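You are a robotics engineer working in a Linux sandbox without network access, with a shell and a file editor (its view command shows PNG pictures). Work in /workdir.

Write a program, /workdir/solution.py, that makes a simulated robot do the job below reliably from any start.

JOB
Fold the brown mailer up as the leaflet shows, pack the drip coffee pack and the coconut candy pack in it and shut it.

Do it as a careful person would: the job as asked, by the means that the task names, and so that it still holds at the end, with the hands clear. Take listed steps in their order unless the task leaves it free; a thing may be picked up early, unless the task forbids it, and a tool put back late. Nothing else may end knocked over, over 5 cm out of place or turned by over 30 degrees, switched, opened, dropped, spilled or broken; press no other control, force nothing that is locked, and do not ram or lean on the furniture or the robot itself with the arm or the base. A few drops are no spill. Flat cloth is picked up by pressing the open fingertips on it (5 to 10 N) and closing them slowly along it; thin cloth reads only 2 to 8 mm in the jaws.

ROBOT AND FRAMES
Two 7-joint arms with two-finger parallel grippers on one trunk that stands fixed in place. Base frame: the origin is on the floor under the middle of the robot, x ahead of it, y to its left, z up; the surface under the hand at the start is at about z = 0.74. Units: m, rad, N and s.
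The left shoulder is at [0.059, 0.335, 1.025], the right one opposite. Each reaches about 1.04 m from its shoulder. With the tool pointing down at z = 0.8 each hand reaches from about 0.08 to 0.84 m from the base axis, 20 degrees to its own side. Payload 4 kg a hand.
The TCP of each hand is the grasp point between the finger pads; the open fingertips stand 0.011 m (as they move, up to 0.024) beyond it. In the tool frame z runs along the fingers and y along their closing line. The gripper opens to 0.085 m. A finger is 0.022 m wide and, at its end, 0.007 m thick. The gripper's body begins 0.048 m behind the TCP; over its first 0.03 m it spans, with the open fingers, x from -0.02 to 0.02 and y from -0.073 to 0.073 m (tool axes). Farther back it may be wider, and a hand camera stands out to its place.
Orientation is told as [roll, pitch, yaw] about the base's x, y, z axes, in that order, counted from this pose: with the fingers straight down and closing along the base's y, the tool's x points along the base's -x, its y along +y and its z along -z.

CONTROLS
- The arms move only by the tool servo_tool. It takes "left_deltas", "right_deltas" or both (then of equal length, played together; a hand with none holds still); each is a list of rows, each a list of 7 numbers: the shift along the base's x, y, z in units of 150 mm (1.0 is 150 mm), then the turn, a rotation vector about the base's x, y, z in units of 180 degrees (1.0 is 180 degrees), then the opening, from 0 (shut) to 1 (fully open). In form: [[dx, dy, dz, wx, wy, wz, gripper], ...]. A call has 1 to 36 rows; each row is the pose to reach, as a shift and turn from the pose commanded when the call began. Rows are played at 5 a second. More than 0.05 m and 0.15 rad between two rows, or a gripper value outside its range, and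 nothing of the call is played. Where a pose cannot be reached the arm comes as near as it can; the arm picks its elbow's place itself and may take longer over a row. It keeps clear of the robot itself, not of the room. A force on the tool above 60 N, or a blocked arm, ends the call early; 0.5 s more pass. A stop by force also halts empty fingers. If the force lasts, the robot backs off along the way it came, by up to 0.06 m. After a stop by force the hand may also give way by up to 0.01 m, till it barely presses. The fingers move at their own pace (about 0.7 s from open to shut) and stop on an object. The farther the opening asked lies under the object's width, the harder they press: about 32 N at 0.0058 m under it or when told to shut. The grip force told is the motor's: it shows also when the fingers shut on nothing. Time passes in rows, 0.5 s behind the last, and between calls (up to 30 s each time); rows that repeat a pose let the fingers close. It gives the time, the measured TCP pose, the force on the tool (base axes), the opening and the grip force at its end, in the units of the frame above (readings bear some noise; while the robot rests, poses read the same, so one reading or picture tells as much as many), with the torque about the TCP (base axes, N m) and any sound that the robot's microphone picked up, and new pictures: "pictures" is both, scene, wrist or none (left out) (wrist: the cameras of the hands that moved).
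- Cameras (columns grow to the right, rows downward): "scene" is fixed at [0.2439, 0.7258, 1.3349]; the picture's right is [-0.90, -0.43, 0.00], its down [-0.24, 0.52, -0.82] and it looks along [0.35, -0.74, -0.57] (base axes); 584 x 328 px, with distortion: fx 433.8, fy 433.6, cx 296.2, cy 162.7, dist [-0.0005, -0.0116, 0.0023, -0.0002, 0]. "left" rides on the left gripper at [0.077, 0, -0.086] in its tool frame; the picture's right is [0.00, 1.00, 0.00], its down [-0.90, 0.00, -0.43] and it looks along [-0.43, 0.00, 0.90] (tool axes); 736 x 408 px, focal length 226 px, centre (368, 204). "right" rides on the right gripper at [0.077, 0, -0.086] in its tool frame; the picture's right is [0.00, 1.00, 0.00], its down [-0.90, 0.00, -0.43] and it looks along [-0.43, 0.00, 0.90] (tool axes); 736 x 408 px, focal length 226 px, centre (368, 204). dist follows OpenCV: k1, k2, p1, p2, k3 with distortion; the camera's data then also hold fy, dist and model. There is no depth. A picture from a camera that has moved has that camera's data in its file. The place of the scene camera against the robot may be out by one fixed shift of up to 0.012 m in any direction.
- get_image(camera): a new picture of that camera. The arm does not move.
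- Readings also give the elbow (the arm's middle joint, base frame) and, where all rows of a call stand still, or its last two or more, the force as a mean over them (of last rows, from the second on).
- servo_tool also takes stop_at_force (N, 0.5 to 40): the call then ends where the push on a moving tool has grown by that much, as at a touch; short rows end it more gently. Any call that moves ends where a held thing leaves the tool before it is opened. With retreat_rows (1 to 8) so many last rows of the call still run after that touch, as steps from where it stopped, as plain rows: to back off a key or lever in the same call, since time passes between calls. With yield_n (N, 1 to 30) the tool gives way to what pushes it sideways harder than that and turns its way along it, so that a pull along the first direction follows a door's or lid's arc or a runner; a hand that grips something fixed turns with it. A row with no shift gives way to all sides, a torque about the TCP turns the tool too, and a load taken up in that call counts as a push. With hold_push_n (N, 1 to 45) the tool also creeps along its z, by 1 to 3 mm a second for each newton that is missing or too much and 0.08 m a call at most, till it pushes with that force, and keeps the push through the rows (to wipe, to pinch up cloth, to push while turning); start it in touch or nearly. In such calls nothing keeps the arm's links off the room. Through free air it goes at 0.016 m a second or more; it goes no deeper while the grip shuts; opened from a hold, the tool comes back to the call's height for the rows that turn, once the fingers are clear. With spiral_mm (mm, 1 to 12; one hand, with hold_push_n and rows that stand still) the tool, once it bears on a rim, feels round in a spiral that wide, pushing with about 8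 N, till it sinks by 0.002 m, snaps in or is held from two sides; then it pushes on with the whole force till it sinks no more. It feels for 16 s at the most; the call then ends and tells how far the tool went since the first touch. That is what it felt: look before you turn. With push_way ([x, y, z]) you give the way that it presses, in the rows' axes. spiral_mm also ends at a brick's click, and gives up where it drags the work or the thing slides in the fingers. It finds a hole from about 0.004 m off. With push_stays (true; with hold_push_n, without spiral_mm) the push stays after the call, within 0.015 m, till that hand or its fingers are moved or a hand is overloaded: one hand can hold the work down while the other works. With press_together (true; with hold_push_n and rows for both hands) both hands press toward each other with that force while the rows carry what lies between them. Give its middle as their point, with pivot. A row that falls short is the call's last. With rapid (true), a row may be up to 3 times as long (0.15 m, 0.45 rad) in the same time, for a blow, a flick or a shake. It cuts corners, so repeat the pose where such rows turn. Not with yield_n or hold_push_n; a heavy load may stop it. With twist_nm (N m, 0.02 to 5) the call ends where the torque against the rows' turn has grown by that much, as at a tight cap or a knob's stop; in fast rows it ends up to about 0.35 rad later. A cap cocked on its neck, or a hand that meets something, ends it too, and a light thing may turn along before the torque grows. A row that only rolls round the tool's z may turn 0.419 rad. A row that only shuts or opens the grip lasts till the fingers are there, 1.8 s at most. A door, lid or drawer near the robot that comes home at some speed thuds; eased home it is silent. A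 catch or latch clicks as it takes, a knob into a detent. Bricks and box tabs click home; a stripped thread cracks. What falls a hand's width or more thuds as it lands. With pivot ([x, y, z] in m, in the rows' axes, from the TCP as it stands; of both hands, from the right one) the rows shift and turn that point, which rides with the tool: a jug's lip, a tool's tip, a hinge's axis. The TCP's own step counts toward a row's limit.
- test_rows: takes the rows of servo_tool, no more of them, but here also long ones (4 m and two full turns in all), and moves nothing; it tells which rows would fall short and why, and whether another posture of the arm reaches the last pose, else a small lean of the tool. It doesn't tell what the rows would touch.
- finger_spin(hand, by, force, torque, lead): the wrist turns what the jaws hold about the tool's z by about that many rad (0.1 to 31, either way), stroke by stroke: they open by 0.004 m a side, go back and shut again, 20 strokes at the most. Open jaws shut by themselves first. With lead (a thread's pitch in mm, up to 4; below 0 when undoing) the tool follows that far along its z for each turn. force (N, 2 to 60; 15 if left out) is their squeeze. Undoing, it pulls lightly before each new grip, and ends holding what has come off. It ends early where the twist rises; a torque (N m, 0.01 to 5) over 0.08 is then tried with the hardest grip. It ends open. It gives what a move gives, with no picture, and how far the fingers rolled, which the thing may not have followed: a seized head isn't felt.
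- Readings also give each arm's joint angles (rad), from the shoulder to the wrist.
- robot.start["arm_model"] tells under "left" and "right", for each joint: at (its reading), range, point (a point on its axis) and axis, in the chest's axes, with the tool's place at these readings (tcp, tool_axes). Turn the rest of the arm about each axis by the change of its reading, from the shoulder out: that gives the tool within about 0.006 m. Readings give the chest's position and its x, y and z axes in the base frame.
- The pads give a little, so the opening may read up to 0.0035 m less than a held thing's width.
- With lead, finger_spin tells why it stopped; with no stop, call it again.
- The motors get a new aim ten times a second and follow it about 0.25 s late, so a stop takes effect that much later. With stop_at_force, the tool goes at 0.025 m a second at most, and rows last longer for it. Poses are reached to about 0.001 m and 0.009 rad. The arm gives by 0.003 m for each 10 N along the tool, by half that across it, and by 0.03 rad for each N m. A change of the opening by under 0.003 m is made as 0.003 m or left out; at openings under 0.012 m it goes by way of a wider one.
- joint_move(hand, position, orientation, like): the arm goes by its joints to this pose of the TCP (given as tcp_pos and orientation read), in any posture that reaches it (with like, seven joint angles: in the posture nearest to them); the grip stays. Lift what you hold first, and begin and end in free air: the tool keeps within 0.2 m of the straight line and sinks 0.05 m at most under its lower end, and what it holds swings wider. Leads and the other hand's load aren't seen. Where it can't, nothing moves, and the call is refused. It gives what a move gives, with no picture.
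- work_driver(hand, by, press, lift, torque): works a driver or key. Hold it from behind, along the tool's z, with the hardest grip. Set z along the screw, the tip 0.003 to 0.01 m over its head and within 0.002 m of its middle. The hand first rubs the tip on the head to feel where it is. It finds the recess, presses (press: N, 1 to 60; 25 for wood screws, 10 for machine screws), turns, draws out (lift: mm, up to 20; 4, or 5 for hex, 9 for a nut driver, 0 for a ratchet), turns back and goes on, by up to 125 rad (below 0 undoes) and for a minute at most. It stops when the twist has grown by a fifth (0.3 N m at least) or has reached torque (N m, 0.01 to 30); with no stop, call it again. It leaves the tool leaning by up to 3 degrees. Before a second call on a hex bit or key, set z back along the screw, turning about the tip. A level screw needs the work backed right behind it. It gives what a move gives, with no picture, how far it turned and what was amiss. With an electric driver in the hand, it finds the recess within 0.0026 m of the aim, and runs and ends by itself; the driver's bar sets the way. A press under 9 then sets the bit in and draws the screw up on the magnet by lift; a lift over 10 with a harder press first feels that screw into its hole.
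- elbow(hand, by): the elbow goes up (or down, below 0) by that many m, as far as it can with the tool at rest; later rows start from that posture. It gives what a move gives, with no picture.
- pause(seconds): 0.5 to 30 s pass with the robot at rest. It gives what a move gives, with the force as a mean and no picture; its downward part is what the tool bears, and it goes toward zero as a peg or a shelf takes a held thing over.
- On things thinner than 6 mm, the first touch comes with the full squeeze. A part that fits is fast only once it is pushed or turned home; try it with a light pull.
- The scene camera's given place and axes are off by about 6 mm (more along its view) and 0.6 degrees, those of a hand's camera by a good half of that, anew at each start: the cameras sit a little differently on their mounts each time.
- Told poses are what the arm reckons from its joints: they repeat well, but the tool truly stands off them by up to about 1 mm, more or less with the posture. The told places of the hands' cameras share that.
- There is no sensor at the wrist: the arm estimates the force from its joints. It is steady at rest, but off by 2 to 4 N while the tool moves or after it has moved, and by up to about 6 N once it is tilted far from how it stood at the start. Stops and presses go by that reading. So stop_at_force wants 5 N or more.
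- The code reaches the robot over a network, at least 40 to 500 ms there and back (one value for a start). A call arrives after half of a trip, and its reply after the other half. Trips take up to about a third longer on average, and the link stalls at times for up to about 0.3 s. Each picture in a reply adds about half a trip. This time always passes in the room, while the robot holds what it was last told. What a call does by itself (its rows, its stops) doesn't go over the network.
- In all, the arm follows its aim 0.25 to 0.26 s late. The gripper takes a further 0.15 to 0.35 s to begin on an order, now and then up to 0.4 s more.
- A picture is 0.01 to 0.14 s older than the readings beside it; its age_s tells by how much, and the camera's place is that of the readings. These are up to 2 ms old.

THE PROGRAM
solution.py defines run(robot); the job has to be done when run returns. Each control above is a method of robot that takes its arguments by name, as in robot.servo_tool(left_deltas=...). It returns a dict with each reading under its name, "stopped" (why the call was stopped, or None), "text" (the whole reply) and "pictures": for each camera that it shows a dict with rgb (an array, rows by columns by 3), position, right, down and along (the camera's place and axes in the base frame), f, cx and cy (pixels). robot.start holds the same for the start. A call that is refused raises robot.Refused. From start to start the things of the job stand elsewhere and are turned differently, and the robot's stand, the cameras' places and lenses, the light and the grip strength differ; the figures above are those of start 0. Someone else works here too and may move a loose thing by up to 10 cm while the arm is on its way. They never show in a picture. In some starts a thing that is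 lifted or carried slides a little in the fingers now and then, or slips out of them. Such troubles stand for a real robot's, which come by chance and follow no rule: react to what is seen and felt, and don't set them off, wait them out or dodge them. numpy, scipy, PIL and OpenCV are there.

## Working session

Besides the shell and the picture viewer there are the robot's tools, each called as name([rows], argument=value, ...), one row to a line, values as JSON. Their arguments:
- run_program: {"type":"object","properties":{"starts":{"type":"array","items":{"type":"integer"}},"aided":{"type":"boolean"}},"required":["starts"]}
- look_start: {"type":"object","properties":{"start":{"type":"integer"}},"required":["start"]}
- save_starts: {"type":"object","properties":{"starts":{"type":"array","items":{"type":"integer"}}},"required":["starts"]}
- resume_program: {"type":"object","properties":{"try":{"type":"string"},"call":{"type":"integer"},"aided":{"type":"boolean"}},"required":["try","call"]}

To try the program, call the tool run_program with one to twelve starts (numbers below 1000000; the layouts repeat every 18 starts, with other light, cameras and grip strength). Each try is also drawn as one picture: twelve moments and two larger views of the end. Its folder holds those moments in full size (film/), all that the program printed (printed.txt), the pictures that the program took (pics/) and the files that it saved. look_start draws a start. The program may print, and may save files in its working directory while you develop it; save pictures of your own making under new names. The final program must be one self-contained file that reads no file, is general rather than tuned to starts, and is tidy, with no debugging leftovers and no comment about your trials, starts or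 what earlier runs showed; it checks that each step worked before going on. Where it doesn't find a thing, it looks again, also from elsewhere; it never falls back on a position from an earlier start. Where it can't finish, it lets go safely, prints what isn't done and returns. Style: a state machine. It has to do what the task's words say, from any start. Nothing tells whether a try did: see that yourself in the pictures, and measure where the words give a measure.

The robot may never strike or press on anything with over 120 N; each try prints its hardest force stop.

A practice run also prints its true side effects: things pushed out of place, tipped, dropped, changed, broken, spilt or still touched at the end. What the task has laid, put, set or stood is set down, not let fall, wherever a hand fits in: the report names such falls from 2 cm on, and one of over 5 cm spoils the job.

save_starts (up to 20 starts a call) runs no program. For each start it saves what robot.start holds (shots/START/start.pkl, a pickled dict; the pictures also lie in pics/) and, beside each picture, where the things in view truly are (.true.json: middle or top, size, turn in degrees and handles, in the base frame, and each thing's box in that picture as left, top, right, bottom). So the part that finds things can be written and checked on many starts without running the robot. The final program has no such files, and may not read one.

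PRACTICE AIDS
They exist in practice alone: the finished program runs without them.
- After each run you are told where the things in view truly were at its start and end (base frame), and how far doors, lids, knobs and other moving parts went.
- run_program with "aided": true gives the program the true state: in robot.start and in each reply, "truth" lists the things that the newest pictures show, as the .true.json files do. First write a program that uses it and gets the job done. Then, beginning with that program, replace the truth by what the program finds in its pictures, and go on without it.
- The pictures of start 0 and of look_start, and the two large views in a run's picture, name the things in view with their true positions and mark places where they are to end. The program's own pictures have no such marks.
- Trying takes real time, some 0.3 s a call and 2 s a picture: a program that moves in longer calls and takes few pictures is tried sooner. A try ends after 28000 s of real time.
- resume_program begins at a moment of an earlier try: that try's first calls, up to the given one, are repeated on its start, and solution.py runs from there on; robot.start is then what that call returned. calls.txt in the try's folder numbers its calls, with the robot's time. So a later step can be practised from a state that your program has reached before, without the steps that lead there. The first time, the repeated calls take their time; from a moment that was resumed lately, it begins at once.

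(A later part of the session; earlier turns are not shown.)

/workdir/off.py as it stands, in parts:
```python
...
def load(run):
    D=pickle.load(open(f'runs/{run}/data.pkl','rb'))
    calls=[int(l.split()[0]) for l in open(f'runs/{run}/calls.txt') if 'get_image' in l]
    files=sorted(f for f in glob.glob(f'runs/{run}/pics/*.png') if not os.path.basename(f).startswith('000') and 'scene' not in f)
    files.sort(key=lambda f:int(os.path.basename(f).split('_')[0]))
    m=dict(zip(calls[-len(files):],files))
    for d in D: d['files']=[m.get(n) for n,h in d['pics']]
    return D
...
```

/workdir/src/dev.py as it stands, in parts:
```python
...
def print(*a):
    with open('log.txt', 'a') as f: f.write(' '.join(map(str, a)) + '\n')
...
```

run_program(starts=[110,111,112,113,114,115,116,117])

```text
start 110: the program ran to its end; ended at 913 s after 348 calls; force stops 0; side effects: none; picture: runs/071_start110/film.png
truly, at the start (base frame, m): brown mailer middle [0.596, 0.067, 0.741], turned -117.0 degrees; drip coffee pack middle [0.669, 0.403, 0.749], turned 27.0 degrees; brown mailer inside top [0.599, 0.065, 0.743], turned -117.0 degrees; coconut candy pack middle [0.694, -0.306, 0.749], turned -105.0 degrees; brown mailer left front ear middle [0.57, 0.217, 0.741], turned to -0.0 degrees (shut 90.0, open 0.0); brown mailer front wall middle [0.513, 0.109, 0.741], turned to 0.0 degrees (shut 90.0, open 0.0); brown mailer left outer wall middle [0.655, 0.182, 0.741], turned to 0.0 degrees (shut 90.0, open 0.0); brown mailer left wall top middle [0.671, 0.213, 0.741], turned to 0.0 degrees (shut 90.0, open 0.0); brown mailer left inner wall middle [0.687, 0.243, 0.741], turned to 0.0 degrees (shut 90.0, open 0.0); brown mailer right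 front ear middle [0.458, 0.0, 0.741], turned to -0.0 degrees (shut 90.0, open 0.0); brown mailer left back ear middle [0.733, 0.133, 0.741], turned to 0.0 degrees (shut 90.0, open 0.0); brown mailer back wall middle [0.678, 0.024, 0.741], turned to -0.0 degrees (shut 90.0, open 0.0); brown mailer right outer wall middle [0.536, -0.049, 0.741], turned to 0.0 degrees (shut 90.0, open 0.0); brown mailer right wall top middle [0.52, -0.08, 0.741], turned to 0.0 degrees (shut 90.0, open 0.0); brown mailer right inner wall middle [0.504, -0.11, 0.741], turned to 0.0 degrees (shut 90.0, open 0.0); brown mailer right back ear middle [0.621, -0.084, 0.741], turned to 0.0 degrees (shut 90.0, open 0.0)
truly, at the end (base frame, m): brown mailer left wall top middle [0.516, -0.094, 0.805], turned to 82.5 degrees (shut 90.0, open 0.0); brown mailer right wall top middle [0.512, 0.096, 0.805], turned to 81.3 degrees (shut 90.0, open 0.0); brown mailer left outer wall middle [0.516, -0.097, 0.773], turned to 89.6 degrees (shut 90.0, open 0.0); brown mailer right outer wall middle [0.512, 0.1, 0.773], turned to 89.6 degrees (shut 90.0, open 0.0); brown mailer right lid wing middle [0.512, 0.083, 0.779], turned to 103.0 degrees (shut 90.0, open 0.0); brown mailer left inner wall middle [0.516, -0.09, 0.774], turned to 96.8 degrees (shut 90.0, open 0.0); brown mailer right inner wall middle [0.512, 0.093, 0.775], turned to 98.0 degrees (shut 90.0, open 0.0); brown mailer lid middle [0.513, 0.001, 0.802], turned to 91.3 degrees (shut 90.0, open 0.0); brown mailer back wall middle [0.453, 0.0, 0.773], turned to 90.9 degrees (shut 90.0, open 0.0); brown mailer front wall middle [0.576, 0.003, 0.773], turned to 89.5 degrees (shut 90.0, open 0.0)
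truly, parts that move: brown mailer left front ear turns from 90 (shut) to 0 (open) degrees: -0 at the start, -55.2 to 152.1 on the way, 89.5 at the end; brown mailer front wall turns from 90 (shut) to 0 (open) degrees: 0 at the start, 0 to 153.8 on the way, 89.5 at the end; brown mailer left outer wall turns from 90 (shut) to 0 (open) degrees: 0 at the start, 0 to 90.4 on the way, 89.6 at the end; brown mailer left wall top turns from 90 (shut) to 0 (open) degrees: 0 at the start, 0 to 98.7 on the way, 82.5 at the end; brown mailer left inner wall turns from 90 (shut) to 0 (open) degrees: 0 at the start, 0 to 109.5 on the way, 96.8 at the end; brown mailer right front ear turns from 90 (shut) to 0 (open) degrees: -0 at the start, -55.2 to 149.1 on the way, 89.5 at the end; brown mailer left back ear turns from 90 (shut) to 0 (open) degrees: 0 at the start, -55.2 to 150.6 on the way, 89.6 at the end; brown mailer back wall turns from 90 (shut) to 0 (open) degrees: -0 at the start, -0 to 153.8 on the way, 90.9 at the end
The mailer is folded, packed and shut.

start 111: the program ran to its end; ended at 916 s after 333 calls; force stops 0; side effects: none; picture: runs/071_start111/film.png
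truly, at the start (base frame, m): brown mailer middle [0.506, 0.004, 0.741], turned -97.0 degrees; drip coffee pack middle [0.737, 0.351, 0.749], turned -45.0 degrees; brown mailer inside top [0.51, 0.004, 0.743], turned -97.0 degrees; coconut candy pack middle [0.695, -0.24, 0.749], turned -68.0 degrees; brown mailer right inner wall middle [0.482, -0.194, 0.741], turned to 0.0 degrees (shut 90.0, open 0.0); brown mailer right wall top middle [0.486, -0.16, 0.741], turned to 0.0 degrees (shut 90.0, open 0.0); brown mailer right outer wall middle [0.49, -0.125, 0.741], turned to 0.0 degrees (shut 90.0, open 0.0); brown mailer right back ear middle [0.582, -0.129, 0.741], turned to 0.0 degrees (shut 90.0, open 0.0); brown mailer right front ear middle [0.4, -0.106, 0.741], turned to -0.0 degrees (shut 90.0, open 0.0); brown mailer right lid wing middle [0.677, -0.128, 0.741], turned to 0.0 degrees (shut 90.0, open 0.0); brown mailer back wall middle [0.599, -0.007, 0.741], turned to -0.0 degrees (shut 90.0, open 0.0); brown mailer front wall middle [0.414, 0.015, 0.741], turned to 0.0 degrees (shut 90.0, open 0.0); brown mailer lid middle [0.689, -0.019, 0.741], turned to -0.0 degrees (shut 90.0, open 0.0); brown mailer tuck flap middle [0.776, -0.029, 0.741], turned to -0.0 degrees (shut 90.0, open 0.0); brown mailer left back ear middle [0.612, 0.114, 0.741], turned to 0.0 degrees (shut 90.0, open 0.0); brown mailer left outer wall middle [0.522, 0.133, 0.741], turned to 0.0 degrees (shut 90.0, open 0.0)
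truly, at the end (base frame, m): brown mailer left wall top middle [0.503, -0.095, 0.805], turned to 80.6 degrees (shut 90.0, open 0.0); brown mailer right wall top middle [0.508, 0.095, 0.805], turned to 80.7 degrees (shut 90.0, open 0.0); brown mailer left outer wall middle [0.503, -0.098, 0.773], turned to 89.6 degrees (shut 90.0, open 0.0); brown mailer right outer wall middle [0.508, 0.099, 0.773], turned to 89.6 degrees (shut 90.0, open 0.0); brown mailer left lid wing middle [0.503, -0.082, 0.779], turned to 101.7 degrees (shut 90.0, open 0.0); brown mailer right lid wing middle [0.507, 0.082, 0.779], turned to 101.8 degrees (shut 90.0, open 0.0); brown mailer left inner wall middle [0.503, -0.091, 0.775], turned to 98.6 degrees (shut 90.0, open 0.0); brown mailer right inner wall middle [0.508, 0.092, 0.775], turned to 98.6 degrees (shut 90.0, open 0.0); brown mailer lid middle [0.505, 0.0, 0.802], turned to 91.4 degrees (shut 90.0, open 0.0); brown mailer front wall middle [0.567, -0.001, 0.773], turned to 89.6 degrees (shut 90.0, open 0.0); brown mailer back wall middle [0.445, 0.002, 0.773], turned to 90.8 degrees (shut 90.0, open 0.0)
truly, parts that move: brown mailer right inner wall turns from 90 (shut) to 0 (open) degrees: 0 at the start, 0 to 110.2 on the way, 98.6 at the end; brown mailer right wall top turns from 90 (shut) to 0 (open) degrees: 0 at the start, 0 to 98.5 on the way, 80.7 at the end; brown mailer right outer wall turns from 90 (shut) to 0 (open) degrees: 0 at the start, 0 to 90.4 on the way, 89.6 at the end; brown mailer right back ear turns from 90 (shut) to 0 (open) degrees: 0 at the start, -62.1 to 149.9 on the way, 89.6 at the end; brown mailer right front ear turns from 90 (shut) to 0 (open) degrees: -0 at the start, -47.8 to 151.6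 on the way, 89.6 at the end; brown mailer right lid wing turns from 90 (shut) to 0 (open) degrees: 0 at the start, 0 to 172 on the way, 101.8 at the end; brown mailer back wall turns from 90 (shut) to 0 (open) degrees: -0 at the start, -0 to 155.9 on the way, 90.8 at the end; brown mailer front wall turns from 90 (shut) to 0 (open) degrees: 0 at the start, 0 to 151.7 on the way, 89.6 at the end
The mailer is folded, packed and shut.

start 112: the program ran to its end; ended at 866 s after 336 calls; force stops 0; side effects: none; picture: runs/071_start112/film.png
truly, at the start (base frame, m): brown mailer middle [0.529, 0.026, 0.741], turned -83.0 degrees; drip coffee pack middle [0.764, 0.338, 0.749], turned -179.0 degrees; brown mailer inside top [0.533, 0.026, 0.743], turned -83.0 degrees; coconut candy pack middle [0.688, -0.233, 0.749], turned -152.0 degrees; brown mailer right wall top middle [0.55, -0.138, 0.741], turned to 0.0 degrees (shut 90.0, open 0.0); brown mailer right outer wall middle [0.546, -0.103, 0.741], turned to 0.0 degrees (shut 90.0, open 0.0); brown mailer right inner wall middle [0.555, -0.172, 0.741], turned to 0.0 degrees (shut 90.0, open 0.0); brown mailer right front ear middle [0.454, -0.107, 0.741], turned to -0.0 degrees (shut 90.0, open 0.0); brown mailer right back ear middle [0.636, -0.084, 0.741], turned to 0.0 degrees (shut 90.0, open 0.0); brown mailer left inner wall middle [0.503, 0.223, 0.741], turned to 0.0 degrees (shut 90.0, open 0.0); brown mailer left wall top middle [0.508, 0.189, 0.741], turned to 0.0 degrees (shut 90.0, open 0.0); brown mailer front wall middle [0.437, 0.014, 0.741], turned to 0.0 degrees (shut 90.0, open 0.0); brown mailer left outer wall middle [0.512, 0.155, 0.741], turned to 0.0 degrees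 (shut 90.0, open 0.0); brown mailer left front ear middle [0.422, 0.135, 0.741], turned to -0.0 degrees (shut 90.0, open 0.0); brown mailer back wall middle [0.621, 0.038, 0.741], turned to -0.0 degrees (shut 90.0, open 0.0); brown mailer left back ear middle [0.604, 0.159, 0.741], turned to 0.0 degrees (shut 90.0, open 0.0)
truly, at the end (base frame, m): brown mailer right wall top middle [0.506, 0.095, 0.805], turned to 82.1 degrees (shut 90.0, open 0.0); brown mailer left wall top middle [0.507, -0.095, 0.805], turned to 80.7 degrees (shut 90.0, open 0.0); brown mailer right outer wall middle [0.506, 0.098, 0.773], turned to 89.6 degrees (shut 90.0, open 0.0); brown mailer right lid wing middle [0.506, 0.082, 0.779], turned to 102.2 degrees (shut 90.0, open 0.0); brown mailer right inner wall middle [0.506, 0.091, 0.774], turned to 97.2 degrees (shut 90.0, open 0.0); brown mailer left outer wall middle [0.507, -0.099, 0.773], turned to 89.6 degrees (shut 90.0, open 0.0); brown mailer left lid wing middle [0.506, -0.082, 0.779], turned to 101.8 degrees (shut 90.0, open 0.0); brown mailer left inner wall middle [0.506, -0.092, 0.775], turned to 98.5 degrees (shut 90.0, open 0.0); brown mailer lid middle [0.506, 0.0, 0.802], turned to 91.0 degrees (shut 90.0, open 0.0); brown mailer front wall middle [0.568, 0.0, 0.773], turned to 89.2 degrees (shut 90.0, open 0.0); brown mailer back wall middle [0.445, 0.0, 0.773], turned to 91.2 degrees (shut 90.0, open 0.0)
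truly, parts that move: brown mailer right wall top turns from 90 (shut) to 0 (open) degrees: 0 at the start, 0 to 98.8 on the way, 82.1 at the end; brown mailer right outer wall turns from 90 (shut) to 0 (open) degrees: 0 at the start, 0 to 90.4 on the way, 89.6 at the end; brown mailer right inner wall turns from 90 (shut) to 0 (open) degrees: 0 at the start, 0 to 109.7 on the way, 97.2 at the end; brown mailer right front ear turns from 90 (shut) to 0 (open) degrees: -0 at the start, -44.2 to 150.4 on the way, 89.5 at the end; brown mailer right back ear turns from 90 (shut) to 0 (open) degrees: 0 at the start, -57.8 to 149.8 on the way, 89.6 at the end; brown mailer left inner wall turns from 90 (shut) to 0 (open) degrees: 0 at the start, 0 to 108.7 on the way, 98.5 at the end; brown mailer left wall top turns from 90 (shut) to 0 (open) degrees: 0 at the start, 0 to 98.3 on the way, 80.7 at the end; brown mailer front wall turns from 90 (shut) to 0 (open) degrees: 0 at the start, 0 to 150.8 on the way, 89.2 at the end
packing: the drip coffee pack slipped out of the fingers
The mailer is folded, packed and shut.

start 113: the program ran to its end; ended at 1006 s after 354 calls; force stops 0; side effects: none; picture: runs/071_start113/film.png
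truly, at the start (base frame, m): brown mailer middle [0.684, 0.092, 0.741], turned 100.0 degrees; drip coffee pack middle [0.831, 0.37, 0.749], turned -80.0 degrees; brown mailer inside top [0.68, 0.091, 0.743], turned 100.0 degrees; coconut candy pack middle [0.674, -0.327, 0.749], turned -98.0 degrees
truly, at the end (base frame, m): brown mailer left wall top middle [0.565, -0.096, 0.805], turned to 81.1 degrees (shut 90.0, open 0.0); brown mailer right wall top middle [0.567, 0.094, 0.805], turned to 81.1 degrees (shut 90.0, open 0.0); brown mailer left outer wall middle [0.565, -0.099, 0.773], turned to 89.6 degrees (shut 90.0, open 0.0); brown mailer left lid wing middle [0.565, -0.083, 0.779], turned to 101.9 degrees (shut 90.0, open 0.0); brown mailer right outer wall middle [0.567, 0.098, 0.773], turned to 89.6 degrees (shut 90.0, open 0.0); brown mailer left inner wall middle [0.565, -0.092, 0.775], turned to 98.2 degrees (shut 90.0, open 0.0); brown mailer right lid wing middle [0.567, 0.081, 0.779], turned to 102.9 degrees (shut 90.0, open 0.0); brown mailer right inner wall middle [0.567, 0.091, 0.775], turned to 98.2 degrees (shut 90.0, open 0.0); brown mailer lid middle [0.566, -0.001, 0.802], turned to 91.0 degrees (shut 90.0, open 0.0); brown mailer front wall middle [0.628, -0.001, 0.773], turned to 89.2 degrees (shut 90.0, open 0.0); brown mailer back wall middle [0.505, 0.0, 0.773], turned to 91.2 degrees (shut 90.0, open 0.0)
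truly, parts that move: brown mailer right back ear turns from 90 (shut) to 0 (open) degrees: 0 at the start, -53.9 to 148.7 on the way, 89.6 at the end; brown mailer right wall top turns from 90 (shut) to 0 (open) degrees: 0 at the start, 0 to 99 on the way, 81.1 at the end; brown mailer right inner wall turns from 90 (shut) to 0 (open) degrees: 0 at the start, 0 to 110.2 on the way, 98.2 at the end; brown mailer right outer wall turns from 90 (shut) to 0 (open) degrees: 0 at the start, 0 to 90.4 on the way, 89.6 at the end; brown mailer right lid wing turns from 90 (shut) to 0 (open) degrees: 0 at the start, 0 to 172 on the way, 102.9 at the end; brown mailer back wall turns from 90 (shut) to 0 (open) degrees: -0 at the start, -0 to 153.4 on the way, 91.2 at the end; brown mailer right front ear turns from 90 (shut) to 0 (open) degrees: -0 at the start, -45.9 to 150.1 on the way, 89.5 at the end; brown mailer lid turns from 90 (shut) to 0 (open) degrees: -0 at the start, -26.9 to 91 on the way, 91 at the end
The mailer is folded, packed and shut.

start 114: the program ran to its end; ended at 1026 s after 396 calls; force stops 0; side effects: none; picture: runs/071_start114/film.png
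truly, at the start (base frame, m): brown mailer middle [0.493, -0.008, 0.741], turned -64.0 degrees; drip coffee pack middle [0.657, 0.293, 0.749], turned -121.0 degrees; brown mailer inside top [0.497, -0.007, 0.743], turned -64.0 degrees; coconut candy pack middle [0.687, -0.194, 0.749], turned 61.0 degrees; brown mailer right front ear middle [0.465, -0.159, 0.741], turned to -0.0 degrees (shut 90.0, open 0.0); brown mailer right inner wall middle [0.581, -0.187, 0.741], turned to 0.0 degrees (shut 90.0, open 0.0); brown mailer right wall top middle [0.566, -0.156, 0.741], turned to 0.0 degrees (shut 90.0, open 0.0); brown mailer right outer wall middle [0.55, -0.125, 0.741], turned to 0.0 degrees (shut 90.0, open 0.0); brown mailer left back ear middle [0.522, 0.142, 0.741], turned to 0.0 degrees (shut 90.0, open 0.0); brown mailer left inner wall middle [0.406, 0.171, 0.741], turned to 0.0 degrees (shut 90.0, open 0.0); brown mailer left wall top middle [0.421, 0.14, 0.741], turned to 0.0 degrees (shut 90.0, open 0.0); brown mailer left lid wing middle [0.611, 0.172, 0.741], turned to 0.0 degrees (shut 90.0, open 0.0); brown mailer left outer wall middle [0.436, 0.108, 0.741], turned to 0.0 degrees (shut 90.0, open 0.0); brown mailer front wall middle [0.41, -0.049, 0.741], turned to 0.0 degrees (shut 90.0, open 0.0); brown mailer right back ear middle [0.629, -0.078, 0.741], turned to 0.0 degrees (shut 90.0, open 0.0); brown mailer back wall middle [0.577, 0.033, 0.741], turned to -0.0 degrees (shut 90.0, open 0.0)
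truly, at the end (base frame, m): brown mailer right wall top middle [0.502, 0.096, 0.804], turned to 90.9 degrees (shut 90.0, open 0.0); brown mailer left wall top middle [0.503, -0.095, 0.805], turned to 81.3 degrees (shut 90.0, open 0.0); brown mailer right outer wall middle [0.502, 0.099, 0.773], turned to 89.6 degrees (shut 90.0, open 0.0); brown mailer right lid wing middle [0.502, 0.083, 0.779], turned to 101.7 degrees (shut 90.0, open 0.0); brown mailer left outer wall middle [0.503, -0.098, 0.773], turned to 89.6 degrees (shut 90.0, open 0.0); brown mailer left lid wing middle [0.503, -0.082, 0.779], turned to 101.7 degrees (shut 90.0, open 0.0); brown mailer left inner wall middle [0.503, -0.091, 0.775], turned to 98.0 degrees (shut 90.0, open 0.0); brown mailer right inner wall middle [0.502, 0.092, 0.773], turned to 88.5 degrees (shut 90.0, open 0.0); brown mailer lid middle [0.503, 0.001, 0.802], turned to 91.0 degrees (shut 90.0, open 0.0); brown mailer back wall middle [0.442, 0.0, 0.773], turned to 91.2 degrees (shut 90.0, open 0.0); brown mailer front wall middle [0.565, 0.001, 0.773], turned to 89.2 degrees (shut 90.0, open 0.0)
truly, parts that move: brown mailer right front ear turns from 90 (shut) to 0 (open) degrees: -0 at the start, -53.2 to 149.1 on the way, 89.5 at the end; brown mailer right inner wall turns from 90 (shut) to 0 (open) degrees: 0 at the start, 0 to 110 on the way, 88.5 at the end; brown mailer right wall top turns from 90 (shut) to 0 (open) degrees: 0 at the start, 0 to 99.5 on the way, 90.9 at the end; brown mailer right outer wall turns from 90 (shut) to 0 (open) degrees: 0 at the start, 0 to 90.4 on the way, 89.6 at the end; brown mailer left back ear turns from 90 (shut) to 0 (open) degrees: 0 at the start, -57.1 to 151 on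 the way, 89.6 at the end; brown mailer left inner wall turns from 90 (shut) to 0 (open) degrees: 0 at the start, 0 to 109.4 on the way, 98 at the end; brown mailer left wall top turns from 90 (shut) to 0 (open) degrees: 0 at the start, 0 to 98.5 on the way, 81.3 at the end; brown mailer left lid wing turns from 90 (shut) to 0 (open) degrees: 0 at the start, 0 to 172 on the way, 101.7 at the end
making room: the coconut candy pack isn't between the fingers
The mailer is folded, packed and shut.

start 115: the program ran to its end; ended at 1056 s after 378 calls; force stops 0; side effects: none; picture: runs/071_start115/film.png
truly, at the start (base frame, m): brown mailer middle [0.466, -0.046, 0.741], turned -112.0 degrees; drip coffee pack middle [0.674, 0.182, 0.749], turned 176.0 degrees; brown mailer inside top [0.47, -0.048, 0.743], turned -112.0 degrees; coconut candy pack middle [0.483, -0.356, 0.749], turned -114.0 degrees; brown mailer left wall top middle [0.529, 0.106, 0.741], turned to 0.0 degrees (shut 90.0, open 0.0); brown mailer left inner wall middle [0.542, 0.138, 0.741], turned to 0.0 degrees (shut 90.0, open 0.0); brown mailer left outer wall middle [0.516, 0.074, 0.741], turned to 0.0 degrees (shut 90.0, open 0.0); brown mailer left front ear middle [0.428, 0.102, 0.741], turned to -0.0 degrees (shut 90.0, open 0.0); brown mailer left back ear middle [0.598, 0.032, 0.741], turned to 0.0 degrees (shut 90.0, open 0.0); brown mailer front wall middle [0.381, -0.011, 0.741], turned to 0.0 degrees (shut 90.0, open 0.0); brown mailer right lid wing middle [0.597, -0.219, 0.741], turned to 0.0 degrees (shut 90.0, open 0.0); brown mailer left lid wing middle [0.68, -0.014, 0.741], turned to 0.0 degrees (shut 90.0, open 0.0); brown mailer back wall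 middle [0.553, -0.082, 0.741], turned to -0.0 degrees (shut 90.0, open 0.0); brown mailer right back ear middle [0.505, -0.194, 0.741], turned to 0.0 degrees (shut 90.0, open 0.0); brown mailer right inner wall middle [0.391, -0.231, 0.741], turned to 0.0 degrees (shut 90.0, open 0.0); brown mailer right wall top middle [0.404, -0.199, 0.741], turned to 0.0 degrees (shut 90.0, open 0.0)
truly, at the end (base frame, m): brown mailer right wall top middle [0.507, 0.095, 0.805], turned to 80.8 degrees (shut 90.0, open 0.0); brown mailer left wall top middle [0.507, -0.096, 0.805], turned to 80.7 degrees (shut 90.0, open 0.0); brown mailer left outer wall middle [0.507, -0.099, 0.773], turned to 89.6 degrees (shut 90.0, open 0.0); brown mailer right outer wall middle [0.507, 0.098, 0.773], turned to 89.6 degrees (shut 90.0, open 0.0); brown mailer right lid wing middle [0.506, 0.081, 0.779], turned to 102.8 degrees (shut 90.0, open 0.0); brown mailer left inner wall middle [0.507, -0.092, 0.775], turned to 98.6 degrees (shut 90.0, open 0.0); brown mailer right inner wall middle [0.507, 0.091, 0.775], turned to 98.5 degrees (shut 90.0, open 0.0); brown mailer lid middle [0.506, -0.001, 0.802], turned to 91.2 degrees (shut 90.0, open 0.0); brown mailer front wall middle [0.569, 0.0, 0.773], turned to 89.4 degrees (shut 90.0, open 0.0); brown mailer back wall middle [0.446, -0.001, 0.773], turned to 91.0 degrees (shut 90.0, open 0.0)
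truly, parts that move: brown mailer left wall top turns from 90 (shut) to 0 (open) degrees: 0 at the start, 0 to 98.4 on the way, 80.7 at the end; brown mailer left inner wall turns from 90 (shut) to 0 (open) degrees: 0 at the start, 0 to 110.1 on the way, 98.6 at the end; brown mailer left outer wall turns from 90 (shut) to 0 (open) degrees: 0 at the start, 0 to 90.4 on the way, 89.6 at the end; brown mailer left front ear turns from 90 (shut) to 0 (open) degrees: -0 at the start, -54.4 to 151.6 on the way, 89.5 at the end; brown mailer left back ear turns from 90 (shut) to 0 (open) degrees: 0 at the start, -48.3 to 148.7 on the way, 89.6 at the end; brown mailer front wall turns from 90 (shut) to 0 (open) degrees: 0 at the start, 0 to 153.6 on the way, 89.4 at the end; brown mailer right lid wing turns from 90 (shut) to 0 (open) degrees: 0 at the start, 0 to 172 on the way, 102.8 at the end; brown mailer left lid wing turns from 90 (shut) to 0 (open) degrees: 0 at the start, 0 to 172 on the way, 102.9 at the end
packing: the right hand met something on its way
packing: the drip coffee pack slipped out of the fingers
The mailer is folded, packed and shut.

start 116: the program ran to its end; ended at 876 s after 323 calls; force stops 0; side effects: none; picture: runs/071_start116/film.png
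truly, at the start (base frame, m): brown mailer middle [0.559, 0.081, 0.741], turned -53.0 degrees; drip coffee pack middle [0.633, 0.449, 0.749], turned -108.0 degrees; brown mailer inside top [0.562, 0.083, 0.743], turned -53.0 degrees; coconut candy pack middle [0.8, -0.238, 0.749], turned -154.0 degrees; brown mailer left inner wall middle [0.44, 0.241, 0.741], turned to 0.0 degrees (shut 90.0, open 0.0); brown mailer left wall top middle [0.461, 0.213, 0.741], turned to 0.0 degrees (shut 90.0, open 0.0); brown mailer left outer wall middle [0.482, 0.185, 0.741], turned to 0.0 degrees (shut 90.0, open 0.0); brown mailer left back ear middle [0.56, 0.234, 0.741], turned to 0.0 degrees (shut 90.0, open 0.0); brown mailer left front ear middle [0.412, 0.124, 0.741], turned to -0.0 degrees (shut 90.0, open 0.0); brown mailer left lid wing middle [0.642, 0.28, 0.741], turned to 0.0 degrees (shut 90.0, open 0.0); brown mailer back wall middle [0.634, 0.136, 0.741], turned to -0.0 degrees (shut 90.0, open 0.0); brown mailer front wall middle [0.485, 0.025, 0.741], turned to 0.0 degrees (shut 90.0, open 0.0); brown mailer lid middle [0.707, 0.191, 0.741], turned to -0.0 degrees (shut 90.0, open 0.0); brown mailer tuck flap middle [0.778, 0.243, 0.741], turned to -0.0 degrees (shut 90.0, open 0.0)
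truly, at the end (base frame, m): brown mailer right wall top middle [0.509, 0.095, 0.805], turned to 87.4 degrees (shut 90.0, open 0.0); brown mailer left wall top middle [0.506, -0.096, 0.805], turned to 80.7 degrees (shut 90.0, open 0.0); brown mailer right outer wall middle [0.509, 0.098, 0.773], turned to 89.6 degrees (shut 90.0, open 0.0); brown mailer right lid wing middle [0.509, 0.082, 0.779], turned to 101.9 degrees (shut 90.0, open 0.0); brown mailer left outer wall middle [0.506, -0.099, 0.773], turned to 89.6 degrees (shut 90.0, open 0.0); brown mailer left lid wing middle [0.506, -0.083, 0.779], turned to 101.9 degrees (shut 90.0, open 0.0); brown mailer left inner wall middle [0.506, -0.092, 0.775], turned to 98.5 degrees (shut 90.0, open 0.0); brown mailer right inner wall middle [0.509, 0.091, 0.774], turned to 91.9 degrees (shut 90.0, open 0.0); brown mailer lid middle [0.507, -0.001, 0.802], turned to 91.0 degrees (shut 90.0, open 0.0); brown mailer back wall middle [0.446, 0.0, 0.773], turned to 91.2 degrees (shut 90.0, open 0.0); brown mailer front wall middle [0.569, -0.002, 0.773], turned to 89.2 degrees (shut 90.0, open 0.0)
truly, parts that move: brown mailer left inner wall turns from 90 (shut) to 0 (open) degrees: 0 at the start, 0 to 109.2 on the way, 98.5 at the end; brown mailer left wall top turns from 90 (shut) to 0 (open) degrees: 0 at the start, 0 to 98.7 on the way, 80.7 at the end; brown mailer left outer wall turns from 90 (shut) to 0 (open) degrees: 0 at the start, 0 to 90.4 on the way, 89.6 at the end; brown mailer left back ear turns from 90 (shut) to 0 (open) degrees: 0 at the start, -53.6 to 147.8 on the way, 89.6 at the end; brown mailer left front ear turns from 90 (shut) to 0 (open) degrees: -0 at the start, -50.3 to 153.4 on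 the way, 89.5 at the end; brown mailer left lid wing turns from 90 (shut) to 0 (open) degrees: 0 at the start, 0 to 172 on the way, 101.9 at the end; brown mailer back wall turns from 90 (shut) to 0 (open) degrees: -0 at the start, -0 to 153.4 on the way, 91.2 at the end; brown mailer front wall turns from 90 (shut) to 0 (open) degrees: 0 at the start, 0 to 152.4 on the way, 89.2 at the end
The mailer is folded, packed and shut.

start 117: the program ran to its end; ended at 929 s after 350 calls; force stops 0; side effects: none; picture: runs/071_start117/film.png
truly, at the start (base frame, m): brown mailer middle [0.52, 0.023, 0.741], turned -99.0 degrees; drip coffee pack middle [0.738, 0.181, 0.749], turned -175.0 degrees; brown mailer inside top [0.524, 0.022, 0.743], turned -99.0 degrees; coconut candy pack middle [0.682, -0.262, 0.749], turned 21.0 degrees; brown mailer left inner wall middle [0.552, 0.219, 0.741], turned to 0.0 degrees (shut 90.0, open 0.0); brown mailer left wall top middle [0.547, 0.185, 0.741], turned to 0.0 degrees (shut 90.0, open 0.0); brown mailer left front ear middle [0.449, 0.158, 0.741], turned to -0.0 degrees (shut 90.0, open 0.0); brown mailer left outer wall middle [0.541, 0.151, 0.741], turned to 0.0 degrees (shut 90.0, open 0.0); brown mailer left back ear middle [0.63, 0.129, 0.741], turned to 0.0 degrees (shut 90.0, open 0.0); brown mailer right inner wall middle [0.488, -0.174, 0.741], turned to 0.0 degrees (shut 90.0, open 0.0); brown mailer right wall top middle [0.494, -0.14, 0.741], turned to 0.0 degrees (shut 90.0, open 0.0); brown mailer right front ear middle [0.41, -0.083, 0.741], turned to -0.0 degrees (shut 90.0, open 0.0); brown mailer right outer wall middle [0.499, -0.106, 0.741], turned to 0.0 degrees (shut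 90.0, open 0.0); brown mailer front wall middle [0.429, 0.038, 0.741], turned to 0.0 degrees (shut 90.0, open 0.0); brown mailer back wall middle [0.612, 0.008, 0.741], turned to -0.0 degrees (shut 90.0, open 0.0); brown mailer right back ear middle [0.591, -0.113, 0.741], turned to 0.0 degrees (shut 90.0, open 0.0)
truly, at the end (base frame, m): brown mailer middle [0.506, -0.001, 0.741], turned 91.0 degrees; brown mailer left wall top middle [0.507, -0.096, 0.805], turned to 80.8 degrees (shut 90.0, open 0.0); brown mailer right wall top middle [0.505, 0.094, 0.805], turned to 84.9 degrees (shut 90.0, open 0.0); brown mailer left outer wall middle [0.507, -0.1, 0.773], turned to 89.6 degrees (shut 90.0, open 0.0); brown mailer left lid wing middle [0.506, -0.083, 0.779], turned to 101.9 degrees (shut 90.0, open 0.0); brown mailer right outer wall middle [0.504, 0.098, 0.773], turned to 89.6 degrees (shut 90.0, open 0.0); brown mailer right lid wing middle [0.504, 0.081, 0.779], turned to 102.2 degrees (shut 90.0, open 0.0); brown mailer left inner wall middle [0.507, -0.092, 0.775], turned to 98.5 degrees (shut 90.0, open 0.0); brown mailer right inner wall middle [0.505, 0.09, 0.774], turned to 94.4 degrees (shut 90.0, open 0.0); brown mailer lid middle [0.505, -0.001, 0.802], turned to 91.0 degrees (shut 90.0, open 0.0); brown mailer back wall middle [0.445, -0.002, 0.773], turned to 91.2 degrees (shut 90.0, open 0.0); brown mailer front wall middle [0.568, 0.0, 0.773], turned to 89.2 degrees (shut 90.0, open 0.0)
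truly, parts that move: brown mailer left inner wall turns from 90 (shut) to 0 (open) degrees: 0 at the start, 0 to 109.1 on the way, 98.5 at the end; brown mailer left wall top turns from 90 (shut) to 0 (open) degrees: 0 at the start, 0 to 98.9 on the way, 80.8 at the end; brown mailer left front ear turns from 90 (shut) to 0 (open) degrees: -0 at the start, -50.6 to 153.1 on the way, 89.5 at the end; brown mailer left outer wall turns from 90 (shut) to 0 (open) degrees: 0 at the start, 0 to 90.4 on the way, 89.6 at the end; brown mailer left back ear turns from 90 (shut) to 0 (open) degrees: 0 at the start, -52.3 to 148.6 on the way, 89.6 at the end; brown mailer right inner wall turns from 90 (shut) to 0 (open) degrees: 0 at the start, 0 to 107.7 on the way, 94.4 at the end; brown mailer right wall top turns from 90 (shut) to 0 (open) degrees: 0 at the start, -0.1 to 98.5 on the way, 84.9 at the end; brown mailer right front ear turns from 90 (shut) to 0 (open) degrees: -0 at the start, -50.6 to 150.1 on the way, 89.5 at the end
The mailer is folded, packed and shut.
```

```bash
cd /workdir && cmp solution.py final_a.py && echo same && ls runs/071 && ls runs/071/* | head -60 && wc -l solution.py
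```

```text
samels: cannot access 'runs/071': No such file or directory
```

```bash
cd /workdir && ls -d runs/07* && ls runs/071_start110 && ls runs/071_start110/pics | tail -8 && ls runs/071_start110/film && cat runs/071_start110/pics/$(ls runs/071_start110/pics | grep json | tail -1)
```

```text
runs/070_start100
runs/070_start101
runs/070_start102
runs/070_start103
runs/070_start104
runs/070_start105
runs/070_start106
runs/070_start107
runs/070_start108
runs/070_start109
runs/071_start110
runs/071_start111
runs/071_start112
runs/071_start113
runs/071_start114
runs/071_start115
runs/071_start116
runs/071_start117
calls.txt
film
film.png
pics
printed.txt
solution.py
386_right.json
386_right.png
388_left.json
388_left.png
394_left.json
394_left.png
395_right.json
395_right.png
00_0s.png
01_28s.png
02_56s.png
03_97s.png
04_132s.png
05_195s.png
06_266s.png
07_341s.png
08_426s.png
09_592s.png
10_735s.png
11_913s.png
{"position": [0.5148, -0.3053, 1.0968], "right": [-1.0, -0.0017, -0.0051], "down": [-0.0049, 0.6365, 0.7713], "along": [0.002, 0.7713, -0.6364], "f": 225.8, "cx": 368.0, "cy": 204.0, "age_s": 0.03}
```

```bash
cd /workdir && for d in runs/070_start* runs/071_start*; do echo "== $d"; cat $d/printed.txt | cut -c1-200; done
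```

```text
== runs/070_start100
The mailer is folded, packed and shut.
== runs/070_start101
making room: the left hand met something on its way
The mailer is folded, packed and shut.
== runs/070_start102
packing: the coconut candy pack slipped out of the fingers
The mailer is folded, packed and shut.
== runs/070_start103
The mailer is folded, packed and shut.
== runs/070_start104
The mailer is folded, packed and shut.
== runs/070_start105
packing: the drip coffee pack isn't between the fingers
The mailer is folded, packed and shut.
== runs/070_start106
The mailer is folded, packed and shut.
== runs/070_start107
making room: the drip coffee pack slipped out of the fingers
The mailer is folded, packed and shut.
== runs/070_start108
The mailer is folded, packed and shut.
== runs/070_start109
The mailer is folded, packed and shut.
== runs/071_start110
The mailer is folded, packed and shut.
== runs/071_start111
The mailer is folded, packed and shut.
== runs/071_start112
packing: the drip coffee pack slipped out of the fingers
The mailer is folded, packed and shut.
== runs/071_start113
The mailer is folded, packed and shut.
== runs/071_start114
making room: the coconut candy pack isn't between the fingers
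The mailer is folded, packed and shut.
== runs/071_start115
packing: the right hand met something on its way
packing: the drip coffee pack slipped out of the fingers
The mailer is folded, packed and shut.
== runs/071_start116
The mailer is folded, packed and shut.
== runs/071_start117
The mailer is folded, packed and shut.
```

```bash
cd /workdir && cat > /tmp/mont.py <<'E'
import json,glob,sys,numpy as np,cv2
def crop(j,p,half=80,size=300):
    c=json.load(open(j)); im=cv2.imread(j[:-5]+'.png')
    d=np.array(p)-c['position']; z=d@c['along']
    x=int(c['cx']+c['f']*(d@c['right'])/z); y=int(c['cy']+c['f']*(d@c['down'])/z)
    im=cv2.copyMakeBorder(im,200,200,200,200,cv2.BORDER_CONSTANT)
    x+=200;y+=200
    return cv2.resize(im[y-half:y+half,x-half:x+half],(size,size),interpolation=cv2.INTER_CUBIC)
for name,starts in (('a',range(110,114)),('b',range(114,118))):
    rows=[]
    for s in starts:
        js=sorted(glob.glob(f'runs/071_start{s}/pics/*.json'))
        js=[j for j in js if 'true' not in j and 'scene' not in j]
        ins=[]
        for j in js:
            p=json.load(open(j))['position']
            if abs(p[2]-.98)<.02 and abs(abs(p[1])-.077)<.02 and .48<p[0]<.60: ins.append(j)
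        x=json.load(open(ins[-1]))['position'][0]
        print(s,[i.split('/')[-1] for i in ins],round(x,3))
        P=(x,0,.77)
        t=[crop(ins[-3],P,130),crop(ins[-1],P,130),crop(js[-2],P),crop(js[-1],P)]
        r=np.hstack(t); cv2.putText(r,str(s),(5,20),0,.7,(255,255,255),2); rows.append(r)
    cv2.imwrite(f'v/m071{name}.png',np.vstack(rows))
E
python3 /tmp/mont.py
```

```text
110 ['276_right.json', '295_right.json', '298_left.json', '317_left.json'] 0.524
111 ['260_right.json', '279_right.json', '283_left.json', '302_left.json'] 0.517
112 ['243_right.json', '263_right.json', '266_left.json', '281_left.json', '302_left.json'] 0.518
113 ['277_right.json', '296_right.json', '299_left.json', '326_left.json'] 0.577
114 ['326_right.json', '345_right.json', '348_left.json', '367_left.json'] 0.515
115 ['279_right.json', '290_right.json', '312_right.json', '315_left.json', '329_left.json', '351_left.json'] 0.517
116 ['249_right.json', '268_right.json', '272_left.json', '291_left.json'] 0.518
117 ['279_right.json', '298_right.json', '301_left.json', '320_left.json'] 0.516
```

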